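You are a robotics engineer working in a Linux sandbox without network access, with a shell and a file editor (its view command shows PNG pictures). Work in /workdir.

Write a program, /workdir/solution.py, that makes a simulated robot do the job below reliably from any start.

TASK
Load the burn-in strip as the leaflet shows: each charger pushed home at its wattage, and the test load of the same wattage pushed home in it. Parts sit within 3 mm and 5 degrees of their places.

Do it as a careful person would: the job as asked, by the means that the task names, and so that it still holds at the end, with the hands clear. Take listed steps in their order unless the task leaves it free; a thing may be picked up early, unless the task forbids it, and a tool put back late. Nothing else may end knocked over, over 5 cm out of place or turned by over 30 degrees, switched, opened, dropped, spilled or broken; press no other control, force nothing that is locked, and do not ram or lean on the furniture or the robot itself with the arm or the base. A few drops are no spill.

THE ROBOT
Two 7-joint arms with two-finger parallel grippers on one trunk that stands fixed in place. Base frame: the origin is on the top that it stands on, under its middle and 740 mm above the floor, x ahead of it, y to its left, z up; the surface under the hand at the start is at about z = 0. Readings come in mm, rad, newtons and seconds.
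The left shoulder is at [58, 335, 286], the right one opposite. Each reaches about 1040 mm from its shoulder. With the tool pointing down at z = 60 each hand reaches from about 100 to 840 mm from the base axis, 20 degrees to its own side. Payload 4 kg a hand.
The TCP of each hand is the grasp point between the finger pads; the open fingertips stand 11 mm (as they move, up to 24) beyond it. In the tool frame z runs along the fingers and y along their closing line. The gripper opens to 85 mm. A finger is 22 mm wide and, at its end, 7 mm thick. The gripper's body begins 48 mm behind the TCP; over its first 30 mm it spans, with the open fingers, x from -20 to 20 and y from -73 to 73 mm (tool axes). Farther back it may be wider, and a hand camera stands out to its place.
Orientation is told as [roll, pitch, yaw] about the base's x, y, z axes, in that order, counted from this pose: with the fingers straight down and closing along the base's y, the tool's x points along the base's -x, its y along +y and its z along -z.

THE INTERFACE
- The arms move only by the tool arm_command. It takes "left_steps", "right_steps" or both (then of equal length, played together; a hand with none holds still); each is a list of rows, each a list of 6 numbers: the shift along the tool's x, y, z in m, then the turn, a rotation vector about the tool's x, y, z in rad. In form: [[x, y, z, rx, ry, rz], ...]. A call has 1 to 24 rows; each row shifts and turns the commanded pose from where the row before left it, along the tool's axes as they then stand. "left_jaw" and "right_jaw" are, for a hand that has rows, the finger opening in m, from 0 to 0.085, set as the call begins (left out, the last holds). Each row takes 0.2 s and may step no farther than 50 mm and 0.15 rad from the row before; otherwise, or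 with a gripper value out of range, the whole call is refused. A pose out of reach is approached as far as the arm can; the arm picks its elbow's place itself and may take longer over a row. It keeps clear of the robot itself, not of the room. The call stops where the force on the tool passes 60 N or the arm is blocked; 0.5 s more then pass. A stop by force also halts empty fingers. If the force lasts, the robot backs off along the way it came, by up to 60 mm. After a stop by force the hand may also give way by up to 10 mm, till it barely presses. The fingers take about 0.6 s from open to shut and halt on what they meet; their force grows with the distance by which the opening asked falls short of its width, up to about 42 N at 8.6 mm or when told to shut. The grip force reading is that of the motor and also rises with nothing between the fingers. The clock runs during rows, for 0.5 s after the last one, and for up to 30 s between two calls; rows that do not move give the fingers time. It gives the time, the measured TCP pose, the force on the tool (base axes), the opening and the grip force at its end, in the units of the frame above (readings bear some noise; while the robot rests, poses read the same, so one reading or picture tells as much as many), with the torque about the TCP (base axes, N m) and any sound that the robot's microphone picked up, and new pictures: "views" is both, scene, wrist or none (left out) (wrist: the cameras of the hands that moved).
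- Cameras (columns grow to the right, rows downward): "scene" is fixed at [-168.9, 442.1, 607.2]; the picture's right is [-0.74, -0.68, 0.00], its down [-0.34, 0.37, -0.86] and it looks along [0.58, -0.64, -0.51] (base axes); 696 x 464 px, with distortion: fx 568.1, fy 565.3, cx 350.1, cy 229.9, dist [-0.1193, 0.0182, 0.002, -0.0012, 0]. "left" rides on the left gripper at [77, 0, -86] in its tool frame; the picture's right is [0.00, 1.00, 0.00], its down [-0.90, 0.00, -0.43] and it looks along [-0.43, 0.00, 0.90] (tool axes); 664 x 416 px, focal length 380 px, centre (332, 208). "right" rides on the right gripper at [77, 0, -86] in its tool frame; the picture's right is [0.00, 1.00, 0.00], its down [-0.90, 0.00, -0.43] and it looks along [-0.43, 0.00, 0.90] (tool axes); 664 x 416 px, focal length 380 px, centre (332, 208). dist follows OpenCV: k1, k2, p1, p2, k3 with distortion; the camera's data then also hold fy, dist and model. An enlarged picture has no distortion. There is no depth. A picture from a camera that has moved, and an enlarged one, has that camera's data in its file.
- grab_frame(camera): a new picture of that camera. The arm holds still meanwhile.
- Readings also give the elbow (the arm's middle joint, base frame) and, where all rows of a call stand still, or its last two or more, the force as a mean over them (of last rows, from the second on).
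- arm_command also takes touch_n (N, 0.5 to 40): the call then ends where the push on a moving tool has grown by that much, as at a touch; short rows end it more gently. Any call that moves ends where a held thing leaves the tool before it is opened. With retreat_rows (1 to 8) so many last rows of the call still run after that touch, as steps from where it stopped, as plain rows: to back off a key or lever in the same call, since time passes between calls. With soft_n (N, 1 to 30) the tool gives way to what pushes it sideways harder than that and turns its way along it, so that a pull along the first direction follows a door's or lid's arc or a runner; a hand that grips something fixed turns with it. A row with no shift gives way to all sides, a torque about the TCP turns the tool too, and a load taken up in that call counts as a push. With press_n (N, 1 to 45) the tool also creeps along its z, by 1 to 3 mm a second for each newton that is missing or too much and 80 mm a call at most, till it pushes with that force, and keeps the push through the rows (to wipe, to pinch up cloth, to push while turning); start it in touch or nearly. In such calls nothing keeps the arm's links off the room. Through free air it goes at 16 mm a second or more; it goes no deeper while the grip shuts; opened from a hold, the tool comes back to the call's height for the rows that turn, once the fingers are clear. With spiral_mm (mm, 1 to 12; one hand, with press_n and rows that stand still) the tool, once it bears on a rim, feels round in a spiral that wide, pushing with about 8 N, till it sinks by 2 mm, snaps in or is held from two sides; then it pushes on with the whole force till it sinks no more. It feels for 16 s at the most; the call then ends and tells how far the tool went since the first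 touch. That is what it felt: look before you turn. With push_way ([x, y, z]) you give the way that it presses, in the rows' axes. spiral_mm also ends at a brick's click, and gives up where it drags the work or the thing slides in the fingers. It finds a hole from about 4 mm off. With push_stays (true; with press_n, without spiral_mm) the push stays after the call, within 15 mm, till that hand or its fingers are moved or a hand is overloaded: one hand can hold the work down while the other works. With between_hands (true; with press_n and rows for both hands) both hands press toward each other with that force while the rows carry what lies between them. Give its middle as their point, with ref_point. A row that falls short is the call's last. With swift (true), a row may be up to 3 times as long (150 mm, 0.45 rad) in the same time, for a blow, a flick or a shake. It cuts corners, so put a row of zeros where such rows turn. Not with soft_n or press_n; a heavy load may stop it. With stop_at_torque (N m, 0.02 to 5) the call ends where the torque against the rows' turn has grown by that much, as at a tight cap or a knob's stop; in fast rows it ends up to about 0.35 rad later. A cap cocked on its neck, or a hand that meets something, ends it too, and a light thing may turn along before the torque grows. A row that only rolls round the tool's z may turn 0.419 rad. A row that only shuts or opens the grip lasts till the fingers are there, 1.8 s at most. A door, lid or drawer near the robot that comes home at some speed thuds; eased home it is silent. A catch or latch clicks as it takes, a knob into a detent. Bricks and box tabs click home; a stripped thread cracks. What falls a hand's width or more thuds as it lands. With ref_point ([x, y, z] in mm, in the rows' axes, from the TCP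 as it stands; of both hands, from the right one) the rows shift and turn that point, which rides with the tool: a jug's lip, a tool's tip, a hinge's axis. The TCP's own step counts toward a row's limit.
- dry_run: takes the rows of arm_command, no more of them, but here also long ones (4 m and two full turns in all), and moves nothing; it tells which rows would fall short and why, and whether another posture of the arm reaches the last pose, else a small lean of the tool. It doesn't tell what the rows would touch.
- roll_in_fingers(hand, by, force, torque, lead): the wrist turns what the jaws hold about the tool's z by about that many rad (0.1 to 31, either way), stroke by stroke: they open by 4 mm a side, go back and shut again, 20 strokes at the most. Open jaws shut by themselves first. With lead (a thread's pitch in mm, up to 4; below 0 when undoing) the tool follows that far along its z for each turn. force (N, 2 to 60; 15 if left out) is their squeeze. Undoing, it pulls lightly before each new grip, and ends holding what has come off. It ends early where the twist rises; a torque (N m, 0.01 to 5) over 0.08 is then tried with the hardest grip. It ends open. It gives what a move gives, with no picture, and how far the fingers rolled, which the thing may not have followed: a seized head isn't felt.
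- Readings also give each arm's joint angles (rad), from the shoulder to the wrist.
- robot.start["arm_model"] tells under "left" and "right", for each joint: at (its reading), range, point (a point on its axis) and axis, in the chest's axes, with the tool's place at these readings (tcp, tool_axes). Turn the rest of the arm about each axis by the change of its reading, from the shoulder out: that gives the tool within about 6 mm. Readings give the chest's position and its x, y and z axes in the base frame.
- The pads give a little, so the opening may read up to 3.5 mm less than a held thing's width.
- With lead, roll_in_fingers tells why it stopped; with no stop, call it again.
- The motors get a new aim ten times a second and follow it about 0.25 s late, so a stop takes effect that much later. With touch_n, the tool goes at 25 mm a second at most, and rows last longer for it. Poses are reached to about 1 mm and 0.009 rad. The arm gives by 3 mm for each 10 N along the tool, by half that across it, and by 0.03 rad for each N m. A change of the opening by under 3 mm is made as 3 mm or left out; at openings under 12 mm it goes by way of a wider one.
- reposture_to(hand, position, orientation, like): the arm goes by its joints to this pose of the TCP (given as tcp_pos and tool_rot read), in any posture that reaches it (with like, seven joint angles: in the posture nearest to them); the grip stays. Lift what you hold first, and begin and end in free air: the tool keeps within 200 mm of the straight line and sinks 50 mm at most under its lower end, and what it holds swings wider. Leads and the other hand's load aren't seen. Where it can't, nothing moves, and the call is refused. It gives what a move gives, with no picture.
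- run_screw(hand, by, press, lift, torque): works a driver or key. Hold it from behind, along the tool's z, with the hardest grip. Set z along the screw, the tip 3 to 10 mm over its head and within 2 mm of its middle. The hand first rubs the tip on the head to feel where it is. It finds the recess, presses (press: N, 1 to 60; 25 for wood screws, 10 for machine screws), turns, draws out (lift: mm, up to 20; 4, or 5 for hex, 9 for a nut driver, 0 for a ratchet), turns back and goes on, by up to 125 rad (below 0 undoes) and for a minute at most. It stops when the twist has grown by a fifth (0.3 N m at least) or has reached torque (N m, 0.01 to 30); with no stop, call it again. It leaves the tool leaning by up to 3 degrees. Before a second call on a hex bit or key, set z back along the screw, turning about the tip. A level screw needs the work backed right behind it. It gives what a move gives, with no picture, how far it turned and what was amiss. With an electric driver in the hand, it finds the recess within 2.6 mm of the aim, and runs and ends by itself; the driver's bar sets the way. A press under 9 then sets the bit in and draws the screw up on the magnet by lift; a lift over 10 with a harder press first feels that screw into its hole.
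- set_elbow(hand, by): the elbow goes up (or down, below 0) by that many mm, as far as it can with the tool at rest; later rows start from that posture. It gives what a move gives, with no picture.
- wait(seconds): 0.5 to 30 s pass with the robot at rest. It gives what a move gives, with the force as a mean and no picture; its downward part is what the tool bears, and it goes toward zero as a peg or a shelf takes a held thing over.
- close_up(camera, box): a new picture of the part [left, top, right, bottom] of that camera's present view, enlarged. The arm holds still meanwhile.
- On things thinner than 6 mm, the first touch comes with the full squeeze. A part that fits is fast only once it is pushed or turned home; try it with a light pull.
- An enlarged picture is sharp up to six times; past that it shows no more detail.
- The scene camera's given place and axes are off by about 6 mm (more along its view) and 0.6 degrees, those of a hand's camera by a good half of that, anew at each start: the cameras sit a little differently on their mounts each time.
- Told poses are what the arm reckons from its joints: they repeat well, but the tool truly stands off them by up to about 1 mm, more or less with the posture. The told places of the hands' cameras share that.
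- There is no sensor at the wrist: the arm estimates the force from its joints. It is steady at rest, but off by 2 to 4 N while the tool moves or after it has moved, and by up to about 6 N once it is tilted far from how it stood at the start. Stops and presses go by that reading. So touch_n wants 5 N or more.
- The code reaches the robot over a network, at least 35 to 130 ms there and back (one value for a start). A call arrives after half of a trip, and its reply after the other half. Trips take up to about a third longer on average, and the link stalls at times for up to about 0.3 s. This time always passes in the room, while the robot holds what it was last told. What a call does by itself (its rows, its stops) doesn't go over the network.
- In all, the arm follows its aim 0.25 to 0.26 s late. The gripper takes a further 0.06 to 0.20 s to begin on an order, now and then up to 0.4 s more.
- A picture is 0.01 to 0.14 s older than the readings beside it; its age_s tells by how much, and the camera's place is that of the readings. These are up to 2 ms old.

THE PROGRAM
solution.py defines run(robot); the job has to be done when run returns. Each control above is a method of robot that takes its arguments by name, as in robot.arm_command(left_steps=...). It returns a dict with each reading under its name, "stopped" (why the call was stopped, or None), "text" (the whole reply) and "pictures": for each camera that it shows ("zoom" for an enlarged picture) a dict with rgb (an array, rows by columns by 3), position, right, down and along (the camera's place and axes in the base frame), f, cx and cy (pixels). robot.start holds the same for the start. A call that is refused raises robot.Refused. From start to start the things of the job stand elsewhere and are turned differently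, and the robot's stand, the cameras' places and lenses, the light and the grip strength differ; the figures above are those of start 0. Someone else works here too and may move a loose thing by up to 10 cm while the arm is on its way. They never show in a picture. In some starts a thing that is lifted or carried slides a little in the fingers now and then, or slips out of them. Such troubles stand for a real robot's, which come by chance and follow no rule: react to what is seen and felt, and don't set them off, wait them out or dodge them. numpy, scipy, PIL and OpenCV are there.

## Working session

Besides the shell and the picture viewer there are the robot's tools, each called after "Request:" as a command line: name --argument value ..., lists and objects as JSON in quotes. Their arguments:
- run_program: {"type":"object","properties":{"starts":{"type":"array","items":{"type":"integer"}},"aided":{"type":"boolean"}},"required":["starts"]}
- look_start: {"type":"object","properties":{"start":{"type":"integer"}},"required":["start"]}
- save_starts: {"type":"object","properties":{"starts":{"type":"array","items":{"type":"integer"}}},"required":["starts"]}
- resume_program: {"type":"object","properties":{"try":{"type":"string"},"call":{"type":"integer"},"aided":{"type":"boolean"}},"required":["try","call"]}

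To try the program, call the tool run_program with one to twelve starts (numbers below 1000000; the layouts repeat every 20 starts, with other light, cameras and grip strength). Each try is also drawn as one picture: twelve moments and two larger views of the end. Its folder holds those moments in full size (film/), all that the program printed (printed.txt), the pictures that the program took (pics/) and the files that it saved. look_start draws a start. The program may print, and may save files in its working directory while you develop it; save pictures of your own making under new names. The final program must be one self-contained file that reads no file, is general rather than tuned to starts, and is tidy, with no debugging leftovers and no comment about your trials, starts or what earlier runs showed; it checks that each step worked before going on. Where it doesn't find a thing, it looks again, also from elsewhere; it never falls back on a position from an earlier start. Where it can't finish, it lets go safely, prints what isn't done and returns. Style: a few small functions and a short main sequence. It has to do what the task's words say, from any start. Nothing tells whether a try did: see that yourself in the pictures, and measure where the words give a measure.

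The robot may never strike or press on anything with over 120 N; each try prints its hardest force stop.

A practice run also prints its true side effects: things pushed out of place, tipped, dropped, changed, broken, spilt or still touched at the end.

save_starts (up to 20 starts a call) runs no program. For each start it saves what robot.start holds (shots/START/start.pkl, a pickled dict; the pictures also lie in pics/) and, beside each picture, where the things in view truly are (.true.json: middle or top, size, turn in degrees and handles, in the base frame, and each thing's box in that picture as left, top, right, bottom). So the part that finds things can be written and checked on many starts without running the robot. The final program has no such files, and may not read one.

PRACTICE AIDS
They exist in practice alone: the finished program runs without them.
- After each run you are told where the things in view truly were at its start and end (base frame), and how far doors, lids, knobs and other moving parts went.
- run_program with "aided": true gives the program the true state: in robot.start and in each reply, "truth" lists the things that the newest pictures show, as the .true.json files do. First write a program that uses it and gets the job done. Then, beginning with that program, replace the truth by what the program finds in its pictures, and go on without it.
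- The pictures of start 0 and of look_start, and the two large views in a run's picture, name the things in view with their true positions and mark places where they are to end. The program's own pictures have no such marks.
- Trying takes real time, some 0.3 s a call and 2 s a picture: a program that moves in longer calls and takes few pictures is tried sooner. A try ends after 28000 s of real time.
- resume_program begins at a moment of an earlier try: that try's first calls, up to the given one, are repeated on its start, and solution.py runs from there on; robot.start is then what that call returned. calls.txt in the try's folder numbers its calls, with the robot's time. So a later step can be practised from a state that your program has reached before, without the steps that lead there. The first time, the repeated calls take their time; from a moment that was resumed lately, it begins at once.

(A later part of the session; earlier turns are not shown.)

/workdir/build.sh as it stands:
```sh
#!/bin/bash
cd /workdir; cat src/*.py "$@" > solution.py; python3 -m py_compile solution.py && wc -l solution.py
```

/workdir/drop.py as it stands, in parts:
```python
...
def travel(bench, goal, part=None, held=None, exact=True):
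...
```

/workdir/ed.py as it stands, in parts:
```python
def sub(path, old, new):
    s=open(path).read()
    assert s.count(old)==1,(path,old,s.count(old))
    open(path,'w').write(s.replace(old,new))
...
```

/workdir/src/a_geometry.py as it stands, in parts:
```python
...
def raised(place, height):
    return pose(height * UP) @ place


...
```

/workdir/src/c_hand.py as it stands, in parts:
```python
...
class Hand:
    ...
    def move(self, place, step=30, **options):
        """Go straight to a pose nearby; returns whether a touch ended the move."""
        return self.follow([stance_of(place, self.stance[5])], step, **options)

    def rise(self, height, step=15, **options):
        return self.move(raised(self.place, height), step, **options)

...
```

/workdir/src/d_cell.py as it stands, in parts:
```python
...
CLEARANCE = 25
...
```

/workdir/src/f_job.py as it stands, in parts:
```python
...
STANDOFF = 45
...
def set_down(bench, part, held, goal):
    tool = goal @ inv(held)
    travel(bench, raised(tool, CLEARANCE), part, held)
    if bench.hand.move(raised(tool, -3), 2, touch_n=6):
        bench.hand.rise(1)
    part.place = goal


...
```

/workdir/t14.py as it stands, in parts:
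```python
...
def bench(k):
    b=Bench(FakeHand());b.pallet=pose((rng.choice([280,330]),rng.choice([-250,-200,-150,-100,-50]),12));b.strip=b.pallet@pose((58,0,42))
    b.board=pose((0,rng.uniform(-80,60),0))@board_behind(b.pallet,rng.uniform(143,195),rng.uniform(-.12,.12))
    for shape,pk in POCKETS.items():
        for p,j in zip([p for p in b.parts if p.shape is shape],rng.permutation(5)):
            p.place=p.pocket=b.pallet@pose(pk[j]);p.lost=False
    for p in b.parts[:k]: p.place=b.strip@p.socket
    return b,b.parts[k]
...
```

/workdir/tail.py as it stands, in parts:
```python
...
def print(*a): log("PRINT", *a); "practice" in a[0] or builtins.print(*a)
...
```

View /workdir/runs/021_start230/film.png

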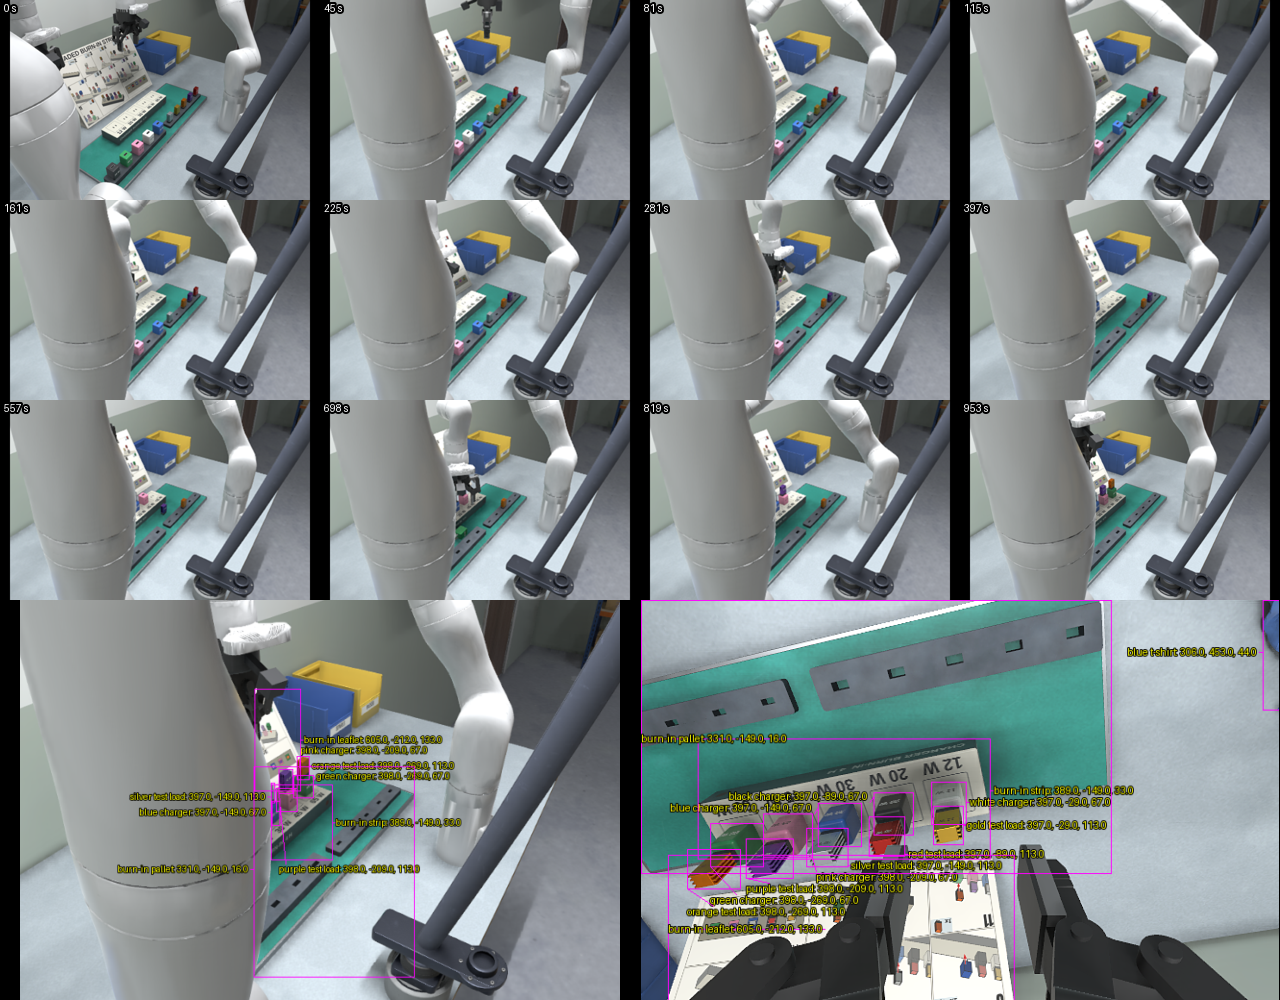

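```bash
cd /workdir && cp solution.py final_clean.py && md5sum solution.py runs/021_start230/solution.py && cat tail.py && ls runs/021_start230/film runs/021_start230/pics | head -60 && ls runs/021_start230/pics | wc -l && cat summ.py | head -60
```

```text
a47f5540fd385f3e1ad284a4ebb38ba7  solution.py
a47f5540fd385f3e1ad284a4ebb38ba7  runs/021_start230/solution.py


# ======================= development harness (not part of the program)
import builtins, pickle, time, sys, traceback
np.set_printoptions(suppress=True, precision=2, linewidth=220)
_out = open("out.txt", "w"); _LOG = []; _S = {}
def log(*a): builtins.print("%6.1f" % _S.get("clock", 0), *a, file=_out, flush=True)
def print(*a): log("PRINT", *a); "practice" in a[0] or builtins.print(*a)
def v6(T): return np.r_[T[:3, 3], turn_of(T) * 1000].round(1)
def _stack():
    f = sys._getframe(2); n = []
    while f and len(n) < 12: n.append(f.f_code.co_name); f = f.f_back
    return [x for x in n if x[0] != "<" and x not in ("wrapped", "look", "follow", "command", "move", "rise", "run", "_run", "fit", "match")]
class _Spy:
    def __init__(s, r): s.r = r; s.start = r.start; s.Refused = r.Refused
    def __getattr__(s, name):
        def wrapped(**k):
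            r = getattr(s.r, name)(**k)
            _S["clock"] = r.get("clock", _S.get("clock", 0))
            if r.get("truth"): _S["truth"] = r["truth"]
            if r.get("pictures"): _S["pic"] = list(r["pictures"].values())[-1]
            if name == "arm_command":
                side = "left" if "left_steps" in k else "right"
                extra = [x[:110] for x in r["text"].split("\n") if x.startswith(("heard", "stopped", "hardest")) or "short" in x]
                log("  cmd", _stack()[0], side[0], len(k[side + "_steps"]), np.array(r[side + "_tcp_pos"]), np.array(r[side + "_tool_rot"]), "F", np.array(r[side + "_ft_force"]), r[side + "_opening"], "j", np.round(r[side + "_joint angles"], 1), "e", np.round(r[side + "_elbow"]), *extra)
            if name in ("set_elbow", "reposture_to"): log("ELBOW", name, np.round(r["right_joint angles"], 1), np.round(r["right_elbow"]), np.array(r["right_tcp_pos"]), r["stopped"])
            if name == "dry_run" and "short" in r["text"]: log("  dry", r["text"][:150].replace("\n", " "))
            return r
        return wrapped
_look = Hand.look
def look(self, *a, **k):
    v = _look(self, *a, **k); v.id = len(_LOG)
    p = dict(_S["pic"]); p["rgb"] = cv2.imencode(".png", p["rgb"])[1]
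    _LOG.append(dict(kind="view", tag=_stack()[0], stack=_stack(), pic=p, mount=self.mount.copy(), hiders=v.hiders, tool=self.place.copy(), opening=self.opening, truth=_S.get("truth"), part=_S.get("part")))
    return v
Hand.look = look
_match = match
def match(shape, guesses, views, *a, **k):
    t = time.time(); s, T = _match(shape, guesses, views, *a, **k)
    name = [n for n, x in globals().items() if x is shape][0]
    log("match", _stack()[0], name, "views", [v.id for v in views], "%.2f" % s, v6(T), "%.1fs" % (time.time() - t))
    _LOG.append(dict(kind="match", tag=_stack()[0], shape=name, views=[v.id for v in views], hiders=[v.hiders for v in views], score=s, place=T, guess=guesses[len(guesses) // 2][0], part=_S.get("part")))
    return s, T
def _trace(name, show):
    f = globals()[name]
    def wrapped(*a, **k):
        r = f(*a, **k); log(name.upper(), *show(r, *a)); return r
    globals()[name] = wrapped
_trace("survey", lambda r, b: (v6(b.strip), v6(b.pallet), v6(b.hand.mount), v6(inv(b.pallet) @ b.board)))
_trace("identify", lambda r, b: ([(p.name.split()[2], round(apply(inv(b.pallet), p.middle)[1])) for p in b.parts],))
_trace("pose_in_hand", lambda r, b, p, h, *x: ("moved", apply(r, (0, 0, -p.plug)) - apply(h, (0, 0, -p.plug)), (turn_of(r @ inv(h)) * 57.3)))
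_trace("touch_beside", lambda r, b, p, h, *x: ("refit", apply(b.hand.place @ r[0], p.shape.tip) - apply(p.place, p.shape.tip), "tip", apply(b.hand.place @ r[0], p.shape.tip) - r[1][:3, 3], "host", (r[1] - b.strip @ p.socket)[:3, 3]))
_trace("lower_in", lambda r, h, tip, mouth: (r, apply(h.place, tip) - mouth, "F %.1f" % h.push))
_trace("push", lambda r, h, tip, bottom: (r, "snap", h.snapped, "over bottom %.1f" % (apply(h.place, tip)[2] - bottom)))
_trace("track_strip", lambda r, b, *x: (r, v6(b.strip)))
_trace("locate_fixtures", lambda r, b, *x: (v6(b.strip), v6(b.pallet)))
_refine = refine
def refine(shape, place, views, *a, **k):
    s, T = _refine(shape, place, views, *a, **k)
    if sys._getframe(1).f_code.co_name == "track_strip":
        log("refine STRIP view", views[0].id, "%.2f" % s)
        _LOG.append(dict(kind="match", tag="track_strip", shape="STRIP", views=[v.id for v in views], hiders=[v.hiders for v in views], score=s, place=T, guess=place, part=_S.get("part")))
    return s, T
def _truth(p):
    return [t for t in _S.get("truth") or [] if " ".join(p.name.split()[2:]) in str(t.get("name"))]
_trace("examine", lambda r, b, p, spot, v: ("spot", spot, "%.2f" % r[0], apply(r[1], (0, 0, (HEIGHT - p.plug) / 2)), "axis", r[1][:3, 2], _truth(p)))
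_suspects = suspects
def suspects(b, p, views, leeway):
    _LOG.append(dict(kind="suspects", views=[v.id for v in views], before=[v.id for v in b.overviews], state=_state(b), part=p.name, truth=_truth(p)))
    return _suspects(b, p, views, leeway)
_examine = examine
def examine(b, p, spot, views):
    r = _examine(b, p, spot, views)
    _LOG.append(dict(kind="examine", views=[v.id for v in views], spot=spot, state=_state(b), part=p.name, truth=_truth(p), score=r[0], place=r[1]))
    return r
_plan = plan
def plan(b, p, place, *a, **k):
    if a: return _plan(b, p, place, *a)
    _LOG.append(dict(kind="plan", state=_state(b), part=p.name)); t = time.time(); r = _plan(b, p, place, **k)
    if r: log("PLAN", p.name, "w", r[0].width, r[0].open, "cover %.2f" % cover(p.shape, r[0].tool), stance_of(p.place @ r[0].open_at), stance_of(r[1] @ r[0].tool), "kind", r[2], "%.0fs" % (time.time() - t), "skew" * len(k))
    return r
def _state(b):
    return dict(board=b.board.copy(), strip=b.strip.copy(), pallet=b.pallet.copy(), mount=b.hand.mount.copy(), parts=[{k: v for k, v in p.__dict__.items() if k not in ("shape", "host")} for p in b.parts])
_trace("release", lambda r, b, p, *x: (p.name, np.array(b.offset(p))))
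_fit = fit
def fit(bench, part):
    _S["part"] = part.name; _S["bench"] = bench; log("=====", part.name); return _fit(bench, part)
_run = run
def run(robot):
    t = time.time()
    try: _run(_Spy(robot))
    finally:
        log("END real %.0f s" % (time.time() - t)); pickle.dump(_LOG, open("log.pkl", "wb"))
runs/021_start230/film:
00_0s.png
01_45s.png
02_81s.png
03_115s.png
04_161s.png
05_225s.png
06_281s.png
07_397s.png
08_557s.png
09_698s.png
10_819s.png
11_953s.png

runs/021_start230/pics:
000_left.json
000_left.png
000_right.json
000_right.png
000_scene.json
000_scene.png
003_right.json
003_right.png
006_right.json
006_right.png
008_right.json
008_right.png
011_right.json
011_right.png
013_right.json
013_right.png
016_right.json
016_right.png
018_right.json
018_right.png
021_right.json
021_right.png
032_zoom.json
032_zoom.png
039_zoom.json
039_zoom.png
040_right.json
040_right.png
044_zoom.json
044_zoom.png
045_right.json
045_right.png
075_right.json
075_right.png
076_zoom.json
076_zoom.png
082_zoom.json
082_zoom.png
090_zoom.json
090_zoom.png
091_right.json
091_right.png
095_zoom.json
095_zoom.png
096_right.json
270
import sys,re
for run in sys.argv[1:]:
    print('##',run); seen=0; cur=''
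    for l in open(f'/workdir/runs/{run}/out.txt'):
        t=l.split()[0]; b=re.sub(r' +',' ',l[7:].strip()).replace('[ ','[')
        if b.startswith('====='):
            if cur: print(cur[:int(620)])
            cur=t+' '+b.split()[3]+':'
        elif b.startswith('DROP'): cur+=' drop'+re.sub(r'\.\d*','',b[b.index('['):])
        elif b.startswith('EXAMINE'):
            m=re.search(r'\] (\d\.\d\d) (\[.*?\]) axis (\[.*?\])',b); tr=re.search(r"'centre': (\[.*?\]).*?'tilt': (\d+)",b)
            cur+=' x'+m[1]
            if float(m[1])>.6: cur+=re.sub(r'\.\d*','',m[2])+'z%.1f'%float(m[3][1:-1].split()[2])+('T'+tr[1].replace('.0','').replace(',','')+tr[2] if tr else 'T?')
        elif b.startswith('PLAN'):
            v=[list(map(float,x.split())) for x in re.findall(r'\[(.*?)\]',b)]
            cur+=' P(w%s c%s %d>%d%s)'%(b.split(' w ')[1].split()[0][:2],b.split('cover ')[1][1:4],*[round(57.3*(x[3]**2+x[4]**2)**.5) for x in v],['',' stand',' lay',' inv'][int(b.split('kind ')[1][0])])
        elif b.startswith('ELBOW'): cur+=' U' if 'repos' in b else ' E'
        elif b.startswith('LOWER_IN'): cur+=' in' if 'True' in b else ' miss'
        elif b.startswith('PUSH'): cur+=' push'+('+' if b.split()[1]=='True' else '-')+('s' if b.split()[3]=='True' else '')
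        elif b.startswith('PRINT') and 'practice' not in b: cur+=' !'+' '.join(b.split(': ')[-1].split()[-4:])
        elif b.startswith('END'): cur+=' '+b
    print(cur[:700])
```

```bash
cd /workdir && ./build.sh tail.py
```

```text
1292 solution.py
```

Request:
run_program --starts '[230]' --aided false

```text
start 230: the program ran to its end; ended at 485 s after 419 calls; force stops 0; side effects: none; picture: runs/022_start230/film.png
truly, at the start (base frame, mm): white charger middle [262.0, -55.0, 44.0], turned -90.0 degrees; gold test load middle [262.0, -254.0, 41.0], turned -90.0 degrees; black charger middle [262.0, 125.0, 44.0], turned -90.0 degrees; red test load middle [262.0, -422.0, 41.0], turned -90.0 degrees; blue charger middle [262.0, -115.0, 44.0], turned -90.0 degrees; silver test load middle [262.0, -198.0, 41.0], turned -90.0 degrees; pink charger middle [262.0, 5.0, 44.0], turned -90.0 degrees; purple test load middle [262.0, -366.0, 41.0], turned -90.0 degrees; green charger middle [262.0, 65.0, 44.0], turned -90.0 degrees; orange test load middle [262.0, -310.0, 41.0], turned -90.0 degrees; burn-in leaflet middle [605.0, -212.0, 133.0], turned -92.0 degrees; burn-in strip middle [388.0, -150.0, 33.0], turned -90.0 degrees; burn-in pallet middle [330.0, -150.0, 16.0], turned -90.0 degrees; blue t-shirt middle [306.0, 453.0, 44.0], its own corners (two of the hem, then the upper outer ends) [[213.0, 445.0, 3.0], [317.0, 471.0, 2.0], [226.0, 328.0, 12.0], [239.0, 512.0, 1.0]], the middle of its top edge [416.0, 422.0, 4.0], 12% lying open
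truly, at the end (base frame, mm): white charger middle [397.0, -29.0, 67.0], turned -90.0 degrees; gold test load middle [397.0, -29.0, 113.0], turned -90.0 degrees; black charger middle [397.0, -89.0, 67.0], turned -90.0 degrees; red test load middle [397.0, -89.0, 113.0], turned -90.0 degrees; blue charger middle [397.0, -149.0, 67.0], turned -90.0 degrees; silver test load middle [397.0, -149.0, 113.0], turned -90.0 degrees; pink charger middle [398.0, -209.0, 67.0], turned -90.0 degrees; purple test load middle [398.0, -209.0, 113.0], turned -90.0 degrees; green charger middle [398.0, -269.0, 67.0], turned -90.0 degrees; orange test load middle [398.0, -268.0, 113.0], turned -90.0 degrees; blue t-shirt middle [306.0, 453.0, 44.0], its own corners (two of the hem, then the upper outer ends) [[213.0, 445.0, 3.0], [317.0, 471.0, 2.0], [226.0, 328.0, 12.0], [239.0, 512.0, 1.0]], the middle of its top edge [416.0, 422.0, 4.0], 12% lying open; burn-in strip middle [389.0, -149.0, 33.0], turned -90.0 degrees; burn-in pallet middle [331.0, -149.0, 16.0], turned -90.0 degrees; burn-in leaflet middle [605.0, -212.0, 133.0], turned -92.0 degrees
All chargers and test loads are home.
```

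```bash
cd /workdir && ./build.sh && md5sum solution.py && python3 - <<'E'
L=[l.split() for l in open('runs/021_start230/calls.txt')]
prev=0; out=[]
for l in L:
    t=float(l[1]); n=l[3]
    s={'arm_command':'','grab_frame':'G','close_up':'Z','dry_run':'d','set_elbow':'E','reposture_to':'R'}[n]
    if s in('G','Z'): out.append(f'\n{l[0]}{s}@{t:.0f}' if not out or not out[-1].startswith('\n') else f'{l[0]}{s}')
    elif s=='d': out.append('d')
    else: out.append(s+'%.1f'%(t-prev))
    prev=t
print(' '.join(out))
print(set(len(l) for l in L), [l for l in L if len(l)>4][:10])
E
```

```text
1199 solution.py
a47f5540fd385f3e1ad284a4ebb38ba7  solution.py
2.4 1.8 
3G@4 2.9 
5G@7 2.9 
7G@10 5.1 
9G@15 2.7 
11G@18 2.7 
13G@21 3.1 
15G@24 3.1 
17G@27 9.4 0.7 E1.7 R5.4 d 1.7 4.2 
25Z@51 1.1 2.3 1.3 2.4 2.2 
31Z@61 32G 1.4 2.2 
35Z@65 36G 1.0 1.1 1.0 1.0 0.9 0.9 1.0 0.9 1.0 0.9 1.0 0.9 1.0 0.9 1.0 1.0 0.9 1.0 0.9 1.0 0.9 0.9 1.2 1.7 1.4 
62G@90 63Z d 1.1 3.8 0.9 
68Z@97 1.0 2.4 1.3 2.1 4.0 
74Z@108 75G 1.6 2.4 
78Z@112 79G 
80Z@112 1.0 1.2 0.9 0.9 1.0 0.9 1.0 0.9 1.0 0.9 1.0 0.9 1.0 0.9 1.0 1.0 1.0 1.0 1.1 1.7 1.4 
102G@134 103Z d 1.1 3.8 
107Z@140 1.1 2.3 1.2 2.3 3.6 
113Z@151 114G 1.6 2.1 
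117Z@154 118G 0.9 1.2 0.9 1.2 1.0 0.9 1.0 0.9 1.0 0.9 1.0 1.0 0.9 1.0 0.9 1.0 0.9 1.0 0.9 0.9 1.0 1.1 1.6 1.3 
143G@179 144Z d 1.3 3.6 0.9 
149Z@186 1.0 2.5 1.2 2.1 4.8 
155Z@198 156G 1.5 2.5 
159Z@202 160G 
161Z@202 1.1 1.1 0.9 1.0 1.0 0.9 1.0 0.9 1.0 0.9 1.0 0.9 1.0 0.9 1.0 0.9 1.0 1.1 1.5 1.4 
182G@223 183Z d 1.2 3.4 
187Z@228 1.0 2.5 1.2 2.4 2.3 
193Z@238 194G 1.8 2.3 
197Z@242 198G 1.0 1.1 1.0 1.0 1.0 0.9 1.0 0.9 1.0 1.0 1.0 0.9 0.9 1.0 1.0 0.9 1.0 0.9 1.0 0.9 1.1 1.8 1.3 
222G@266 223Z d 1.1 3.2 
227Z@271 1.1 2.3 1.4 2.1 2.8 
233Z@281 234G 1.5 2.4 
237Z@285 238G 
239Z@285 1.0 1.2 0.9 1.0 0.9 1.0 0.9 1.0 0.9 1.0 0.9 1.0 0.9 1.0 0.9 1.0 0.9 1.1 1.6 1.3 
260G@306 261Z d 1.2 3.4 
265Z@311 1.0 2.8 1.8 2.2 4.0 1.5 3.6 
273G@328 3.1 
275G@331 5.3 
277G@336 2.8 
279G@339 d d d d d d d d 5.5 
289Z@354 3.2 
291Z@357 3.1 
293Z@360 3.2 
295Z@364 d d d 1.4 2.5 
301Z@380 1.0 2.6 1.3 2.4 3.9 5.7 1.6 2.5 
310G@402 2.9 
312G@405 5.2 
314G@410 2.8 
316G@413 d d d d d d d d 5.2 
326Z@426 3.1 
328Z@430 3.1 
330Z@433 3.2 
332Z@436 d d 1.4 2.1 
337Z@452 1.0 2.3 1.9 2.4 4.1 3.6 1.0 1.3 1.4 d 0.9 2.3 
350Z@475 1.0 2.4 1.3 2.4 5.0 
356Z@487 357G 1.5 2.2 
360Z@491 361G 1.0 1.2 0.9 0.9 1.0 0.9 1.0 0.9 1.0 0.9 1.0 0.9 1.0 0.9 1.0 0.9 1.0 0.9 1.0 0.9 1.1 1.6 1.3 
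385G@515 386Z d 1.1 3.6 
390Z@520 1.0 2.4 1.1 2.1 2.7 2.7 1.7 2.9 
399G@537 2.8 
401G@540 5.0 
403G@545 3.0 
405G@548 d d d d d d d d 5.2 
415Z@562 3.2 
417Z@566 3.1 
419Z@569 3.1 
421Z@572 d 1.3 2.4 
425Z@591 1.1 2.3 1.2 2.1 2.3 
431Z@600 432G 1.6 2.2 
435Z@604 436G 
437Z@605 1.0 1.2 0.9 0.9 1.0 0.9 1.0 1.0 0.9 1.0 0.9 1.0 0.9 1.0 0.9 1.0 0.9 1.1 1.8 1.4 
458G@625 459Z d 1.2 3.4 
463Z@631 1.1 2.5 1.4 2.3 2.1 3.5 1.7 3.6 
472G@649 2.8 
474G@652 5.2 
476G@657 3.0 
478G@660 d d d d d d d d 5.3 
488Z@675 3.2 
490Z@679 3.2 
492Z@682 3.2 
494Z@685 d d d 1.2 2.1 
500Z@703 1.0 2.6 1.8 2.4 3.4 3.6 1.1 1.1 1.4 d d 1.3 4.0 
514Z@729 1.0 2.5 1.4 2.3 5.4 3.6 1.6 1.3 d 1.0 2.3 
526Z@752 1.0 2.4 1.3 2.4 1.2 4.2 1.9 2.8 
535G@769 2.8 
537G@772 5.2 
539G@777 2.8 
541G@780 d d d d d d d d 5.3 
551Z@796 3.2 
553Z@799 3.2 
555Z@802 3.2 
557Z@806 d d 1.3 2.8 
562Z@824 1.1 3.0 1.8 4.0 1.4 0.9 6.4 3.8 1.0 1.1 1.4 5.7 1.4 E0.8 R1.9 d 0.9 5.5 1.1 
582Z@868 1.1 2.5 1.4 2.4 5.0 
588Z@880 589G 1.7 2.4 
592Z@884 593G 0.9 1.2 1.0 0.9 1.0 0.9 1.0 0.9 1.1 0.9 1.0 1.0 0.9 0.9 1.0 0.9 1.0 0.9 1.0 1.1 1.1 1.6 1.3 
617G@908 618Z d 1.2 3.6 
622Z@914 1.0 2.4 1.3 2.1 2.8 
628Z@924 629G 1.6 2.5 
632Z@928 633G 
634Z@928 1.0 1.1 1.0 0.9 1.0 0.9 1.0 0.9 1.0 0.9 1.0 0.9 1.1 1.0 1.0 0.9 1.0 1.1 1.6 1.3 
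655G@949 656Z 3.9
{4} []
```

```bash
cd /workdir && cat > solution.py <<'E'
def run(robot):
    print(robot.start.get("stopped"))
    print(robot.start["text"][:900])
E
```

```text
(no output)
```

Request:
resume_program --try "021_start230" --call 562

```text
start 230: the program ran to its end; ended at 824 s after 0 calls; force stops 1, the hardest at 60 N; side effects: none; picture: runs/023_start230/film.png
truly, at the start (base frame, mm): white charger middle [262.0, -55.0, 44.0], turned -90.0 degrees; gold test load middle [262.0, -254.0, 41.0], turned -90.0 degrees; black charger middle [262.0, 125.0, 44.0], turned -90.0 degrees; red test load middle [262.0, -422.0, 41.0], turned -90.0 degrees; blue charger middle [262.0, -115.0, 44.0], turned -90.0 degrees; silver test load middle [262.0, -198.0, 41.0], turned -90.0 degrees; pink charger middle [262.0, 5.0, 44.0], turned -90.0 degrees; purple test load middle [262.0, -366.0, 41.0], turned -90.0 degrees; green charger middle [262.0, 65.0, 44.0], turned -90.0 degrees; orange test load middle [262.0, -310.0, 41.0], turned -90.0 degrees; burn-in leaflet middle [605.0, -212.0, 133.0], turned -92.0 degrees; burn-in strip middle [388.0, -150.0, 33.0], turned -90.0 degrees; burn-in pallet middle [330.0, -150.0, 16.0], turned -90.0 degrees; blue t-shirt middle [306.0, 453.0, 44.0], its own corners (two of the hem, then the upper outer ends) [[213.0, 445.0, 3.0], [317.0, 471.0, 2.0], [226.0, 328.0, 12.0], [239.0, 512.0, 1.0]], the middle of its top edge [416.0, 422.0, 4.0], 12% lying open
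truly, at the end (base frame, mm): white charger middle [397.0, -29.0, 67.0], turned -90.0 degrees; gold test load middle [397.0, -29.0, 113.0], turned -90.0 degrees; red test load middle [397.0, -89.0, 113.0], turned -90.0 degrees; blue charger middle [397.0, -149.0, 67.0], turned -90.0 degrees; pink charger middle [397.0, -209.0, 67.0], turned -90.0 degrees; green charger middle [318.0, 135.0, 27.0], turned 4.0 degrees; orange test load middle [263.0, -310.0, 41.0], turned -90.0 degrees; burn-in pallet middle [331.0, -149.0, 16.0], turned -90.0 degrees; burn-in strip middle [389.0, -149.0, 33.0], turned -90.0 degrees; blue t-shirt middle [306.0, 453.0, 44.0], its own corners (two of the hem, then the upper outer ends) [[213.0, 445.0, 3.0], [317.0, 471.0, 2.0], [226.0, 328.0, 12.0], [239.0, 512.0, 1.0]], the middle of its top edge [416.0, 422.0, 4.0], 12% lying open
None
1.89 times; it has an f, cx and cy of its own
```

Request:
resume_program --try "021_start230" --call 349

```text
start 230: the program ran to its end; ended at 475 s after 0 calls; force stops 1, the hardest at 60 N; side effects: none; picture: runs/024_start230/film.png
truly, at the start (base frame, mm): white charger middle [262.0, -55.0, 44.0], turned -90.0 degrees; gold test load middle [262.0, -254.0, 41.0], turned -90.0 degrees; black charger middle [262.0, 125.0, 44.0], turned -90.0 degrees; red test load middle [262.0, -422.0, 41.0], turned -90.0 degrees; blue charger middle [262.0, -115.0, 44.0], turned -90.0 degrees; silver test load middle [262.0, -198.0, 41.0], turned -90.0 degrees; pink charger middle [262.0, 5.0, 44.0], turned -90.0 degrees; purple test load middle [262.0, -366.0, 41.0], turned -90.0 degrees; green charger middle [262.0, 65.0, 44.0], turned -90.0 degrees; orange test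 load middle [262.0, -310.0, 41.0], turned -90.0 degrees; burn-in leaflet middle [605.0, -212.0, 133.0], turned -92.0 degrees; burn-in strip middle [388.0, -150.0, 33.0], turned -90.0 degrees; burn-in pallet middle [330.0, -150.0, 16.0], turned -90.0 degrees; blue t-shirt middle [306.0, 453.0, 44.0], its own corners (two of the hem, then the upper outer ends) [[213.0, 445.0, 3.0], [317.0, 471.0, 2.0], [226.0, 328.0, 12.0], [239.0, 512.0, 1.0]], the middle of its top edge [416.0, 422.0, 4.0], 12% lying open
truly, at the end (base frame, mm): white charger middle [397.0, -29.0, 67.0], turned -90.0 degrees; blue charger middle [397.0, -149.0, 67.0], turned -90.0 degrees; silver test load middle [397.0, -149.0, 113.0], turned -90.0 degrees; pink charger middle [371.0, 95.0, 41.0], turned -46.0 degrees; purple test load middle [262.0, -366.0, 41.0], turned -90.0 degrees; green charger middle [262.0, 65.0, 44.0], turned -90.0 degrees; orange test load middle [262.0, -310.0, 41.0], turned -90.0 degrees; burn-in strip middle [389.0, -149.0, 33.0], turned -90.0 degrees; burn-in pallet middle [330.0, -150.0, 16.0], turned -90.0 degrees; blue t-shirt middle [306.0, 453.0, 44.0], its own corners (two of the hem, then the upper outer ends) [[213.0, 445.0, 3.0], [317.0, 471.0, 2.0], [226.0, 328.0, 12.0], [239.0, 512.0, 1.0]], the middle of its top edge [416.0, 422.0, 4.0], 12% lying open; burn-in leaflet middle [605.0, -212.0, 133.0], turned -92.0 degrees
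None
clock: 475.1
left_tcp_pos: [329.8, 399.2, 379.7]
left_tool_rot: [-0.002, -0.002, 1.0]
left_ft_force: [0.2, 0.6, -1.4]
left_wrist_torque: [-0.07, 0.0, -0.11]
left_opening: 85.0
left_grip_force: 0.1
left_joint angles: [-0.552, -0.082, -0.264, 1.7, -0.021, 1.518, 2.431]
left_elbow: [25.9, 316.0, 705.0]
right_tcp_pos: [370.6, 94.6, 111.5]
right_tool_rot: [0.002, -0.003, -0.782]
right_ft_force: [-0.6, 0.3, 0.9]
right_wrist_torque: [0.11, -0.12, -0.2]
right_opening: 48.0
right_grip_force: 0.1
right_joint angles: [0.581, 0.805, -0.639, 1.484, 0.529, 1.03, 1.012]
right_elbow: [315.0, -171.0, 580.0]
right joints allow a turn about the tool's z of: [5.236, -2.443]
chest position: [0.1, -0.1, 285.9]
chest axes: [[1.0, 0.0, 0.0], [0.0, 1.0, 0.0], [0.0, 0.0, 1.0]]
stops so far: 1, the hardest at 60 N
```

```bash
cd /workdir && sed -n '265,273p;301,310p;337,346p' runs/021_start230/calls.txt | tr '\n' ';'; cat > solution.py <<'E'
def run(robot):
    print(robot.start.get("stopped"))
    print("\n".join(l for l in robot.start["text"].split("\n") if not l.startswith(("left", "chest")))[:900])
E
```

```text
265 311.1 s close_up;266 312.1 s arm_command;267 314.9 s arm_command;268 316.7 s arm_command;269 318.9 s arm_command;270 322.9 s arm_command;271 324.4 s arm_command;272 328.0 s arm_command;273 328.0 s grab_frame;301 380.5 s close_up;302 381.5 s arm_command;303 384.1 s arm_command;304 385.4 s arm_command;305 387.8 s arm_command;306 391.7 s arm_command;307 397.4 s arm_command;308 399.0 s arm_command;309 401.5 s arm_command;310 401.6 s grab_frame;337 452.1 s close_up;338 453.1 s arm_command;339 455.4 s arm_command;340 457.3 s arm_command;341 459.7 s arm_command;342 463.8 s arm_command;343 467.4 s arm_command;344 468.4 s arm_command;345 469.7 s arm_command;346 471.1 s arm_command;
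```

Request:
resume_program --try "021_start230" --call 307

```text
start 230: the program ran to its end; ended at 397 s after 0 calls; force stops 1, the hardest at 60 N; side effects: none; picture: runs/025_start230/film.png
truly, at the start (base frame, mm): white charger middle [262.0, -55.0, 44.0], turned -90.0 degrees; gold test load middle [262.0, -254.0, 41.0], turned -90.0 degrees; black charger middle [262.0, 125.0, 44.0], turned -90.0 degrees; red test load middle [262.0, -422.0, 41.0], turned -90.0 degrees; blue charger middle [262.0, -115.0, 44.0], turned -90.0 degrees; silver test load middle [262.0, -198.0, 41.0], turned -90.0 degrees; pink charger middle [262.0, 5.0, 44.0], turned -90.0 degrees; purple test load middle [262.0, -366.0, 41.0], turned -90.0 degrees; green charger middle [262.0, 65.0, 44.0], turned -90.0 degrees; orange test load middle [262.0, -310.0, 41.0], turned -90.0 degrees; burn-in leaflet middle [605.0, -212.0, 133.0], turned -92.0 degrees; burn-in strip middle [388.0, -150.0, 33.0], turned -90.0 degrees; burn-in pallet middle [330.0, -150.0, 16.0], turned -90.0 degrees; blue t-shirt middle [306.0, 453.0, 44.0], its own corners (two of the hem, then the upper outer ends) [[213.0, 445.0, 3.0], [317.0, 471.0, 2.0], [226.0, 328.0, 12.0], [239.0, 512.0, 1.0]], the middle of its top edge [416.0, 422.0, 4.0], 12% lying open
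truly, at the end (base frame, mm): white charger middle [397.0, -29.0, 67.0], turned -90.0 degrees; gold test load middle [397.0, -29.0, 113.0], turned -90.0 degrees; black charger middle [397.0, -89.0, 67.0], turned -90.0 degrees; red test load middle [397.0, -89.0, 113.0], turned -90.0 degrees; blue charger middle [397.0, -149.0, 67.0], turned -90.0 degrees; silver test load middle [397.0, -149.0, 113.0], turned -90.0 degrees; pink charger middle [358.0, 94.0, 27.0], turned -176.0 degrees; purple test load middle [262.0, -366.0, 41.0], turned -90.0 degrees; green charger middle [262.0, 65.0, 44.0], turned -90.0 degrees; orange test load middle [262.0, -310.0, 41.0], turned -90.0 degrees; burn-in strip middle [389.0, -149.0, 33.0], turned -90.0 degrees; burn-in pallet middle [330.0, -150.0, 16.0], turned -90.0 degrees; blue t-shirt middle [306.0, 453.0, 44.0], its own corners (two of the hem, then the upper outer ends) [[213.0, 445.0, 3.0], [317.0, 471.0, 2.0], [226.0, 328.0, 12.0], [239.0, 512.0, 1.0]], the middle of its top edge [416.0, 422.0, 4.0], 12% lying open; burn-in leaflet middle [605.0, -212.0, 133.0], turned -92.0 degrees
None
clock: 397.4
right_tcp_pos: [379.1, 88.9, 190.5]
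right_tool_rot: [0.002, 0.004, -0.791]
right_ft_force: [-2.2, 0.2, -0.3]
right_wrist_torque: [0.13, -0.25, -0.11]
right_opening: 0.0
right_grip_force: 35.8
right_joint angles: [0.681, 0.648, -0.41, 1.382, 0.262, 1.162, 1.23]
right_elbow: [259.0, -176.0, 623.0]
right joints allow a turn about the tool's z of: [5.236, -2.269]
stops so far: 1, the hardest at 60 N
```

Request:
resume_program --try "021_start230" --call 306

```text
start 230: the program ran to its end; ended at 392 s after 0 calls; force stops 1, the hardest at 60 N; side effects: none; picture: runs/026_start230/film.png
truly, at the start (base frame, mm): white charger middle [262.0, -55.0, 44.0], turned -90.0 degrees; gold test load middle [262.0, -254.0, 41.0], turned -90.0 degrees; black charger middle [262.0, 125.0, 44.0], turned -90.0 degrees; red test load middle [262.0, -422.0, 41.0], turned -90.0 degrees; blue charger middle [262.0, -115.0, 44.0], turned -90.0 degrees; silver test load middle [262.0, -198.0, 41.0], turned -90.0 degrees; pink charger middle [262.0, 5.0, 44.0], turned -90.0 degrees; purple test load middle [262.0, -366.0, 41.0], turned -90.0 degrees; green charger middle [262.0, 65.0, 44.0], turned -90.0 degrees; orange test load middle [262.0, -310.0, 41.0], turned -90.0 degrees; burn-in leaflet middle [605.0, -212.0, 133.0], turned -92.0 degrees; burn-in strip middle [388.0, -150.0, 33.0], turned -90.0 degrees; burn-in pallet middle [330.0, -150.0, 16.0], turned -90.0 degrees; blue t-shirt middle [306.0, 453.0, 44.0], its own corners (two of the hem, then the upper outer ends) [[213.0, 445.0, 3.0], [317.0, 471.0, 2.0], [226.0, 328.0, 12.0], [239.0, 512.0, 1.0]], the middle of its top edge [416.0, 422.0, 4.0], 12% lying open
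truly, at the end (base frame, mm): blue charger middle [397.0, -149.0, 67.0], turned -90.0 degrees; silver test load middle [397.0, -149.0, 113.0], turned -90.0 degrees; pink charger middle [358.0, 94.0, 27.0], turned -176.0 degrees; purple test load middle [262.0, -366.0, 41.0], turned -90.0 degrees; green charger middle [262.0, 65.0, 44.0], turned -90.0 degrees; orange test load middle [262.0, -310.0, 41.0], turned -90.0 degrees; burn-in strip middle [389.0, -149.0, 33.0], turned -90.0 degrees; burn-in pallet middle [330.0, -150.0, 16.0], turned -90.0 degrees; blue t-shirt middle [306.0, 453.0, 44.0], its own corners (two of the hem, then the upper outer ends) [[213.0, 445.0, 3.0], [317.0, 471.0, 2.0], [226.0, 328.0, 12.0], [239.0, 512.0, 1.0]], the middle of its top edge [416.0, 422.0, 4.0], 12% lying open; burn-in leaflet middle [605.0, -212.0, 133.0], turned -92.0 degrees
stopped in row 15 (right hand): the force on the tool passed its limit at 60 N (the readings are from after the stop); the commanded pose is now the measured one
clock: 391.7
right_tcp_pos: [379.1, 89.1, 66.7]
right_tool_rot: [0.0, 0.004, -0.791]
right_ft_force: [-1.7, -0.7, 0.4]
right_wrist_torque: [0.26, -0.19, 0.01]
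right_opening: 0.0
right_grip_force: 35.8
right_joint angles: [0.712, 0.808, -0.347, 1.525, 0.325, 0.866, 1.178]
right_elbow: [293.0, -137.0, 578.0]
right joints allow a turn about the tool's z of: [5.236, -2.443]
stops so far: 1, the hardest at 60 N
stopped in row 15 (right hand): the force on the tool passed its limit at 60 N (the readings are from after the stop); the commanded pose is now the measured one
```

View /workdir/runs/026_start230/film.png

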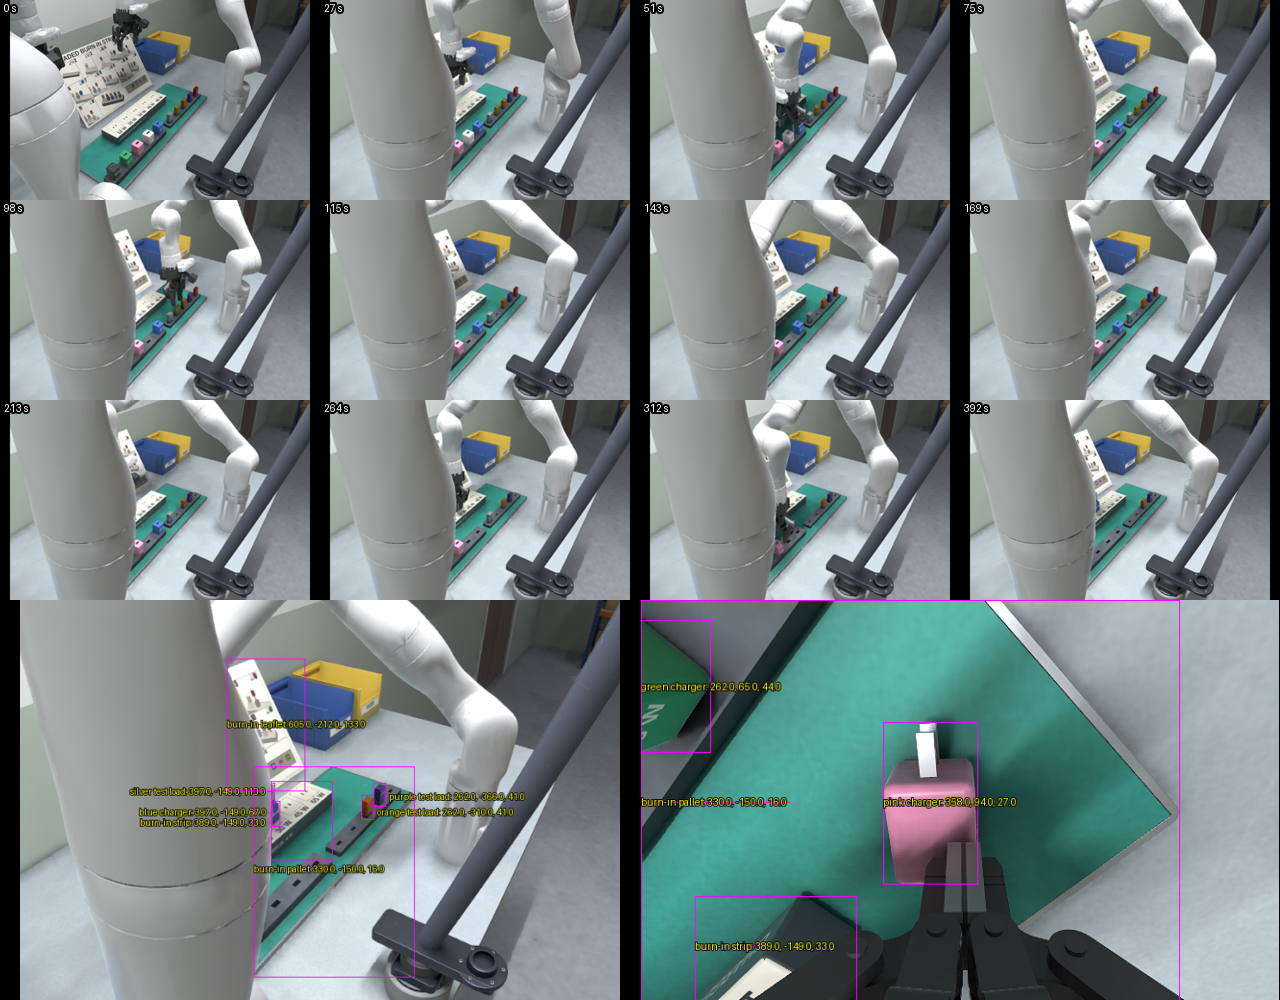

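```bash
cd /workdir && ./build.sh && cat drop.py && cat ed.py && grep -h "cmd set_down" runs/018_start*/out.txt | awk '{print $1,$5,$6,$7,$8,$9}' | head -5; grep -h "cmd set_down" runs/018_start*/out.txt | grep -c .; grep -h "cmd set_down" runs/018_start*/out.txt | grep -o "stopped.*" | cut -c1-60 | sort | uniq -c
```

```text
1199 solution.py

# ======================= practice only: open the fingers somewhere along each part's first carry
_rng = np.random.default_rng()
_dropped = set()
_travel = travel
def travel(bench, goal, part=None, held=None, exact=True):
    if part is None or part.name in _dropped: return _travel(bench, goal, part, held, exact)
    _dropped.add(part.name)
    hand = bench.hand; got = []
    hand.follow = lambda stances, *a, **k: got.append(stances)
    hand.raise_elbow = lambda: None
    try: _travel(bench, goal, part, held)
    except Trouble: pass
    del hand.follow, hand.raise_elbow
    path = got[0]; n = int(_rng.integers(len(path) // 4, len(path)))
    if _rng.random() < 0.4: n = max(1, len(path) - int(_rng.integers(2, 6)))
    hand.follow(path[:n])
    hand.held_width = None
    log("DROP at", n, "of", len(path), apply(hand.place @ held, part.shape.middle))
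    rows = rows_along(subdivide([hand.stance, *path[min(n, len(path) - 1):]], 30))[:4] + [[0.0] * 6] * 2
    hand.command(rows, jaw=hand.opening + 5)
    raise Trouble("practice drop")
def sub(path, old, new):
    s=open(path).read()
    assert s.count(old)==1,(path,old,s.count(old))
    open(path,'w').write(s.replace(old,new))
def between(path, a, b, new):
    s=open(path).read()
    i=s.index(a); j=s.index(b,i) if b else len(s)
    open(path,'w').write(s[:i]+new+s[j:])
A,B,C,D,E,F=('src/%s.py'%n for n in 'a_geometry b_vision c_hand d_cell e_find f_job'.split())
134.3 16 [ 370.9 -419.8 52.6]
285.8 15 [366.5 99. 38.9] [-0.
286.9 2 [366.4 99. 39.6] [-0.
313.7 16 [ 369.9 -416.3 52.5]
1865.0 15 [365. 89.8 41.3] [
131
      1 stopped in row 12 (right hand): the force on the tool change
      1 stopped in row 13 (right hand): the force on the tool change
      4 stopped in row 14 (right hand): the force on the tool change
     28 stopped in row 15 (right hand): the force on the tool change
     20 stopped in row 16 (right hand): the force on the tool change
```

```bash
cd /workdir && cp -r src src_v4 && python3 - <<'E'
from ed import *
sub(F,'''    tool = goal @ inv(held)
    travel(bench, raised(tool, CLEARANCE), part, held)
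    if bench.hand.move(raised(tool, -3), 2, touch_n=6):
        bench.hand.rise(1)
''','''    """Lower the part onto a free spot, by touch from a height that clears it should it fall."""
    hand, tool = bench.hand, goal @ inv(held)
    travel(bench, raised(tool, STANDOFF), part, held)
    if hand.move(raised(tool, 15), 5, touch_n=10) or hand.move(raised(tool, -3), 2, touch_n=6):
        hand.rise(1)
''')
E
grep -n -A9 "^def set_down" src/f_job.py; ./build.sh tail.py drop.py
```

```text
253:def set_down(bench, part, held, goal):
254-    """Lower the part onto a free spot, by touch from a height that clears it should it fall."""
255-    hand, tool = bench.hand, goal @ inv(held)
256-    travel(bench, raised(tool, STANDOFF), part, held)
257-    if hand.move(raised(tool, 15), 5, touch_n=10) or hand.move(raised(tool, -3), 2, touch_n=6):
258-        hand.rise(1)
259-    part.place = goal
260-
261-
262-def release(bench, part, opening):
1315 solution.py
```

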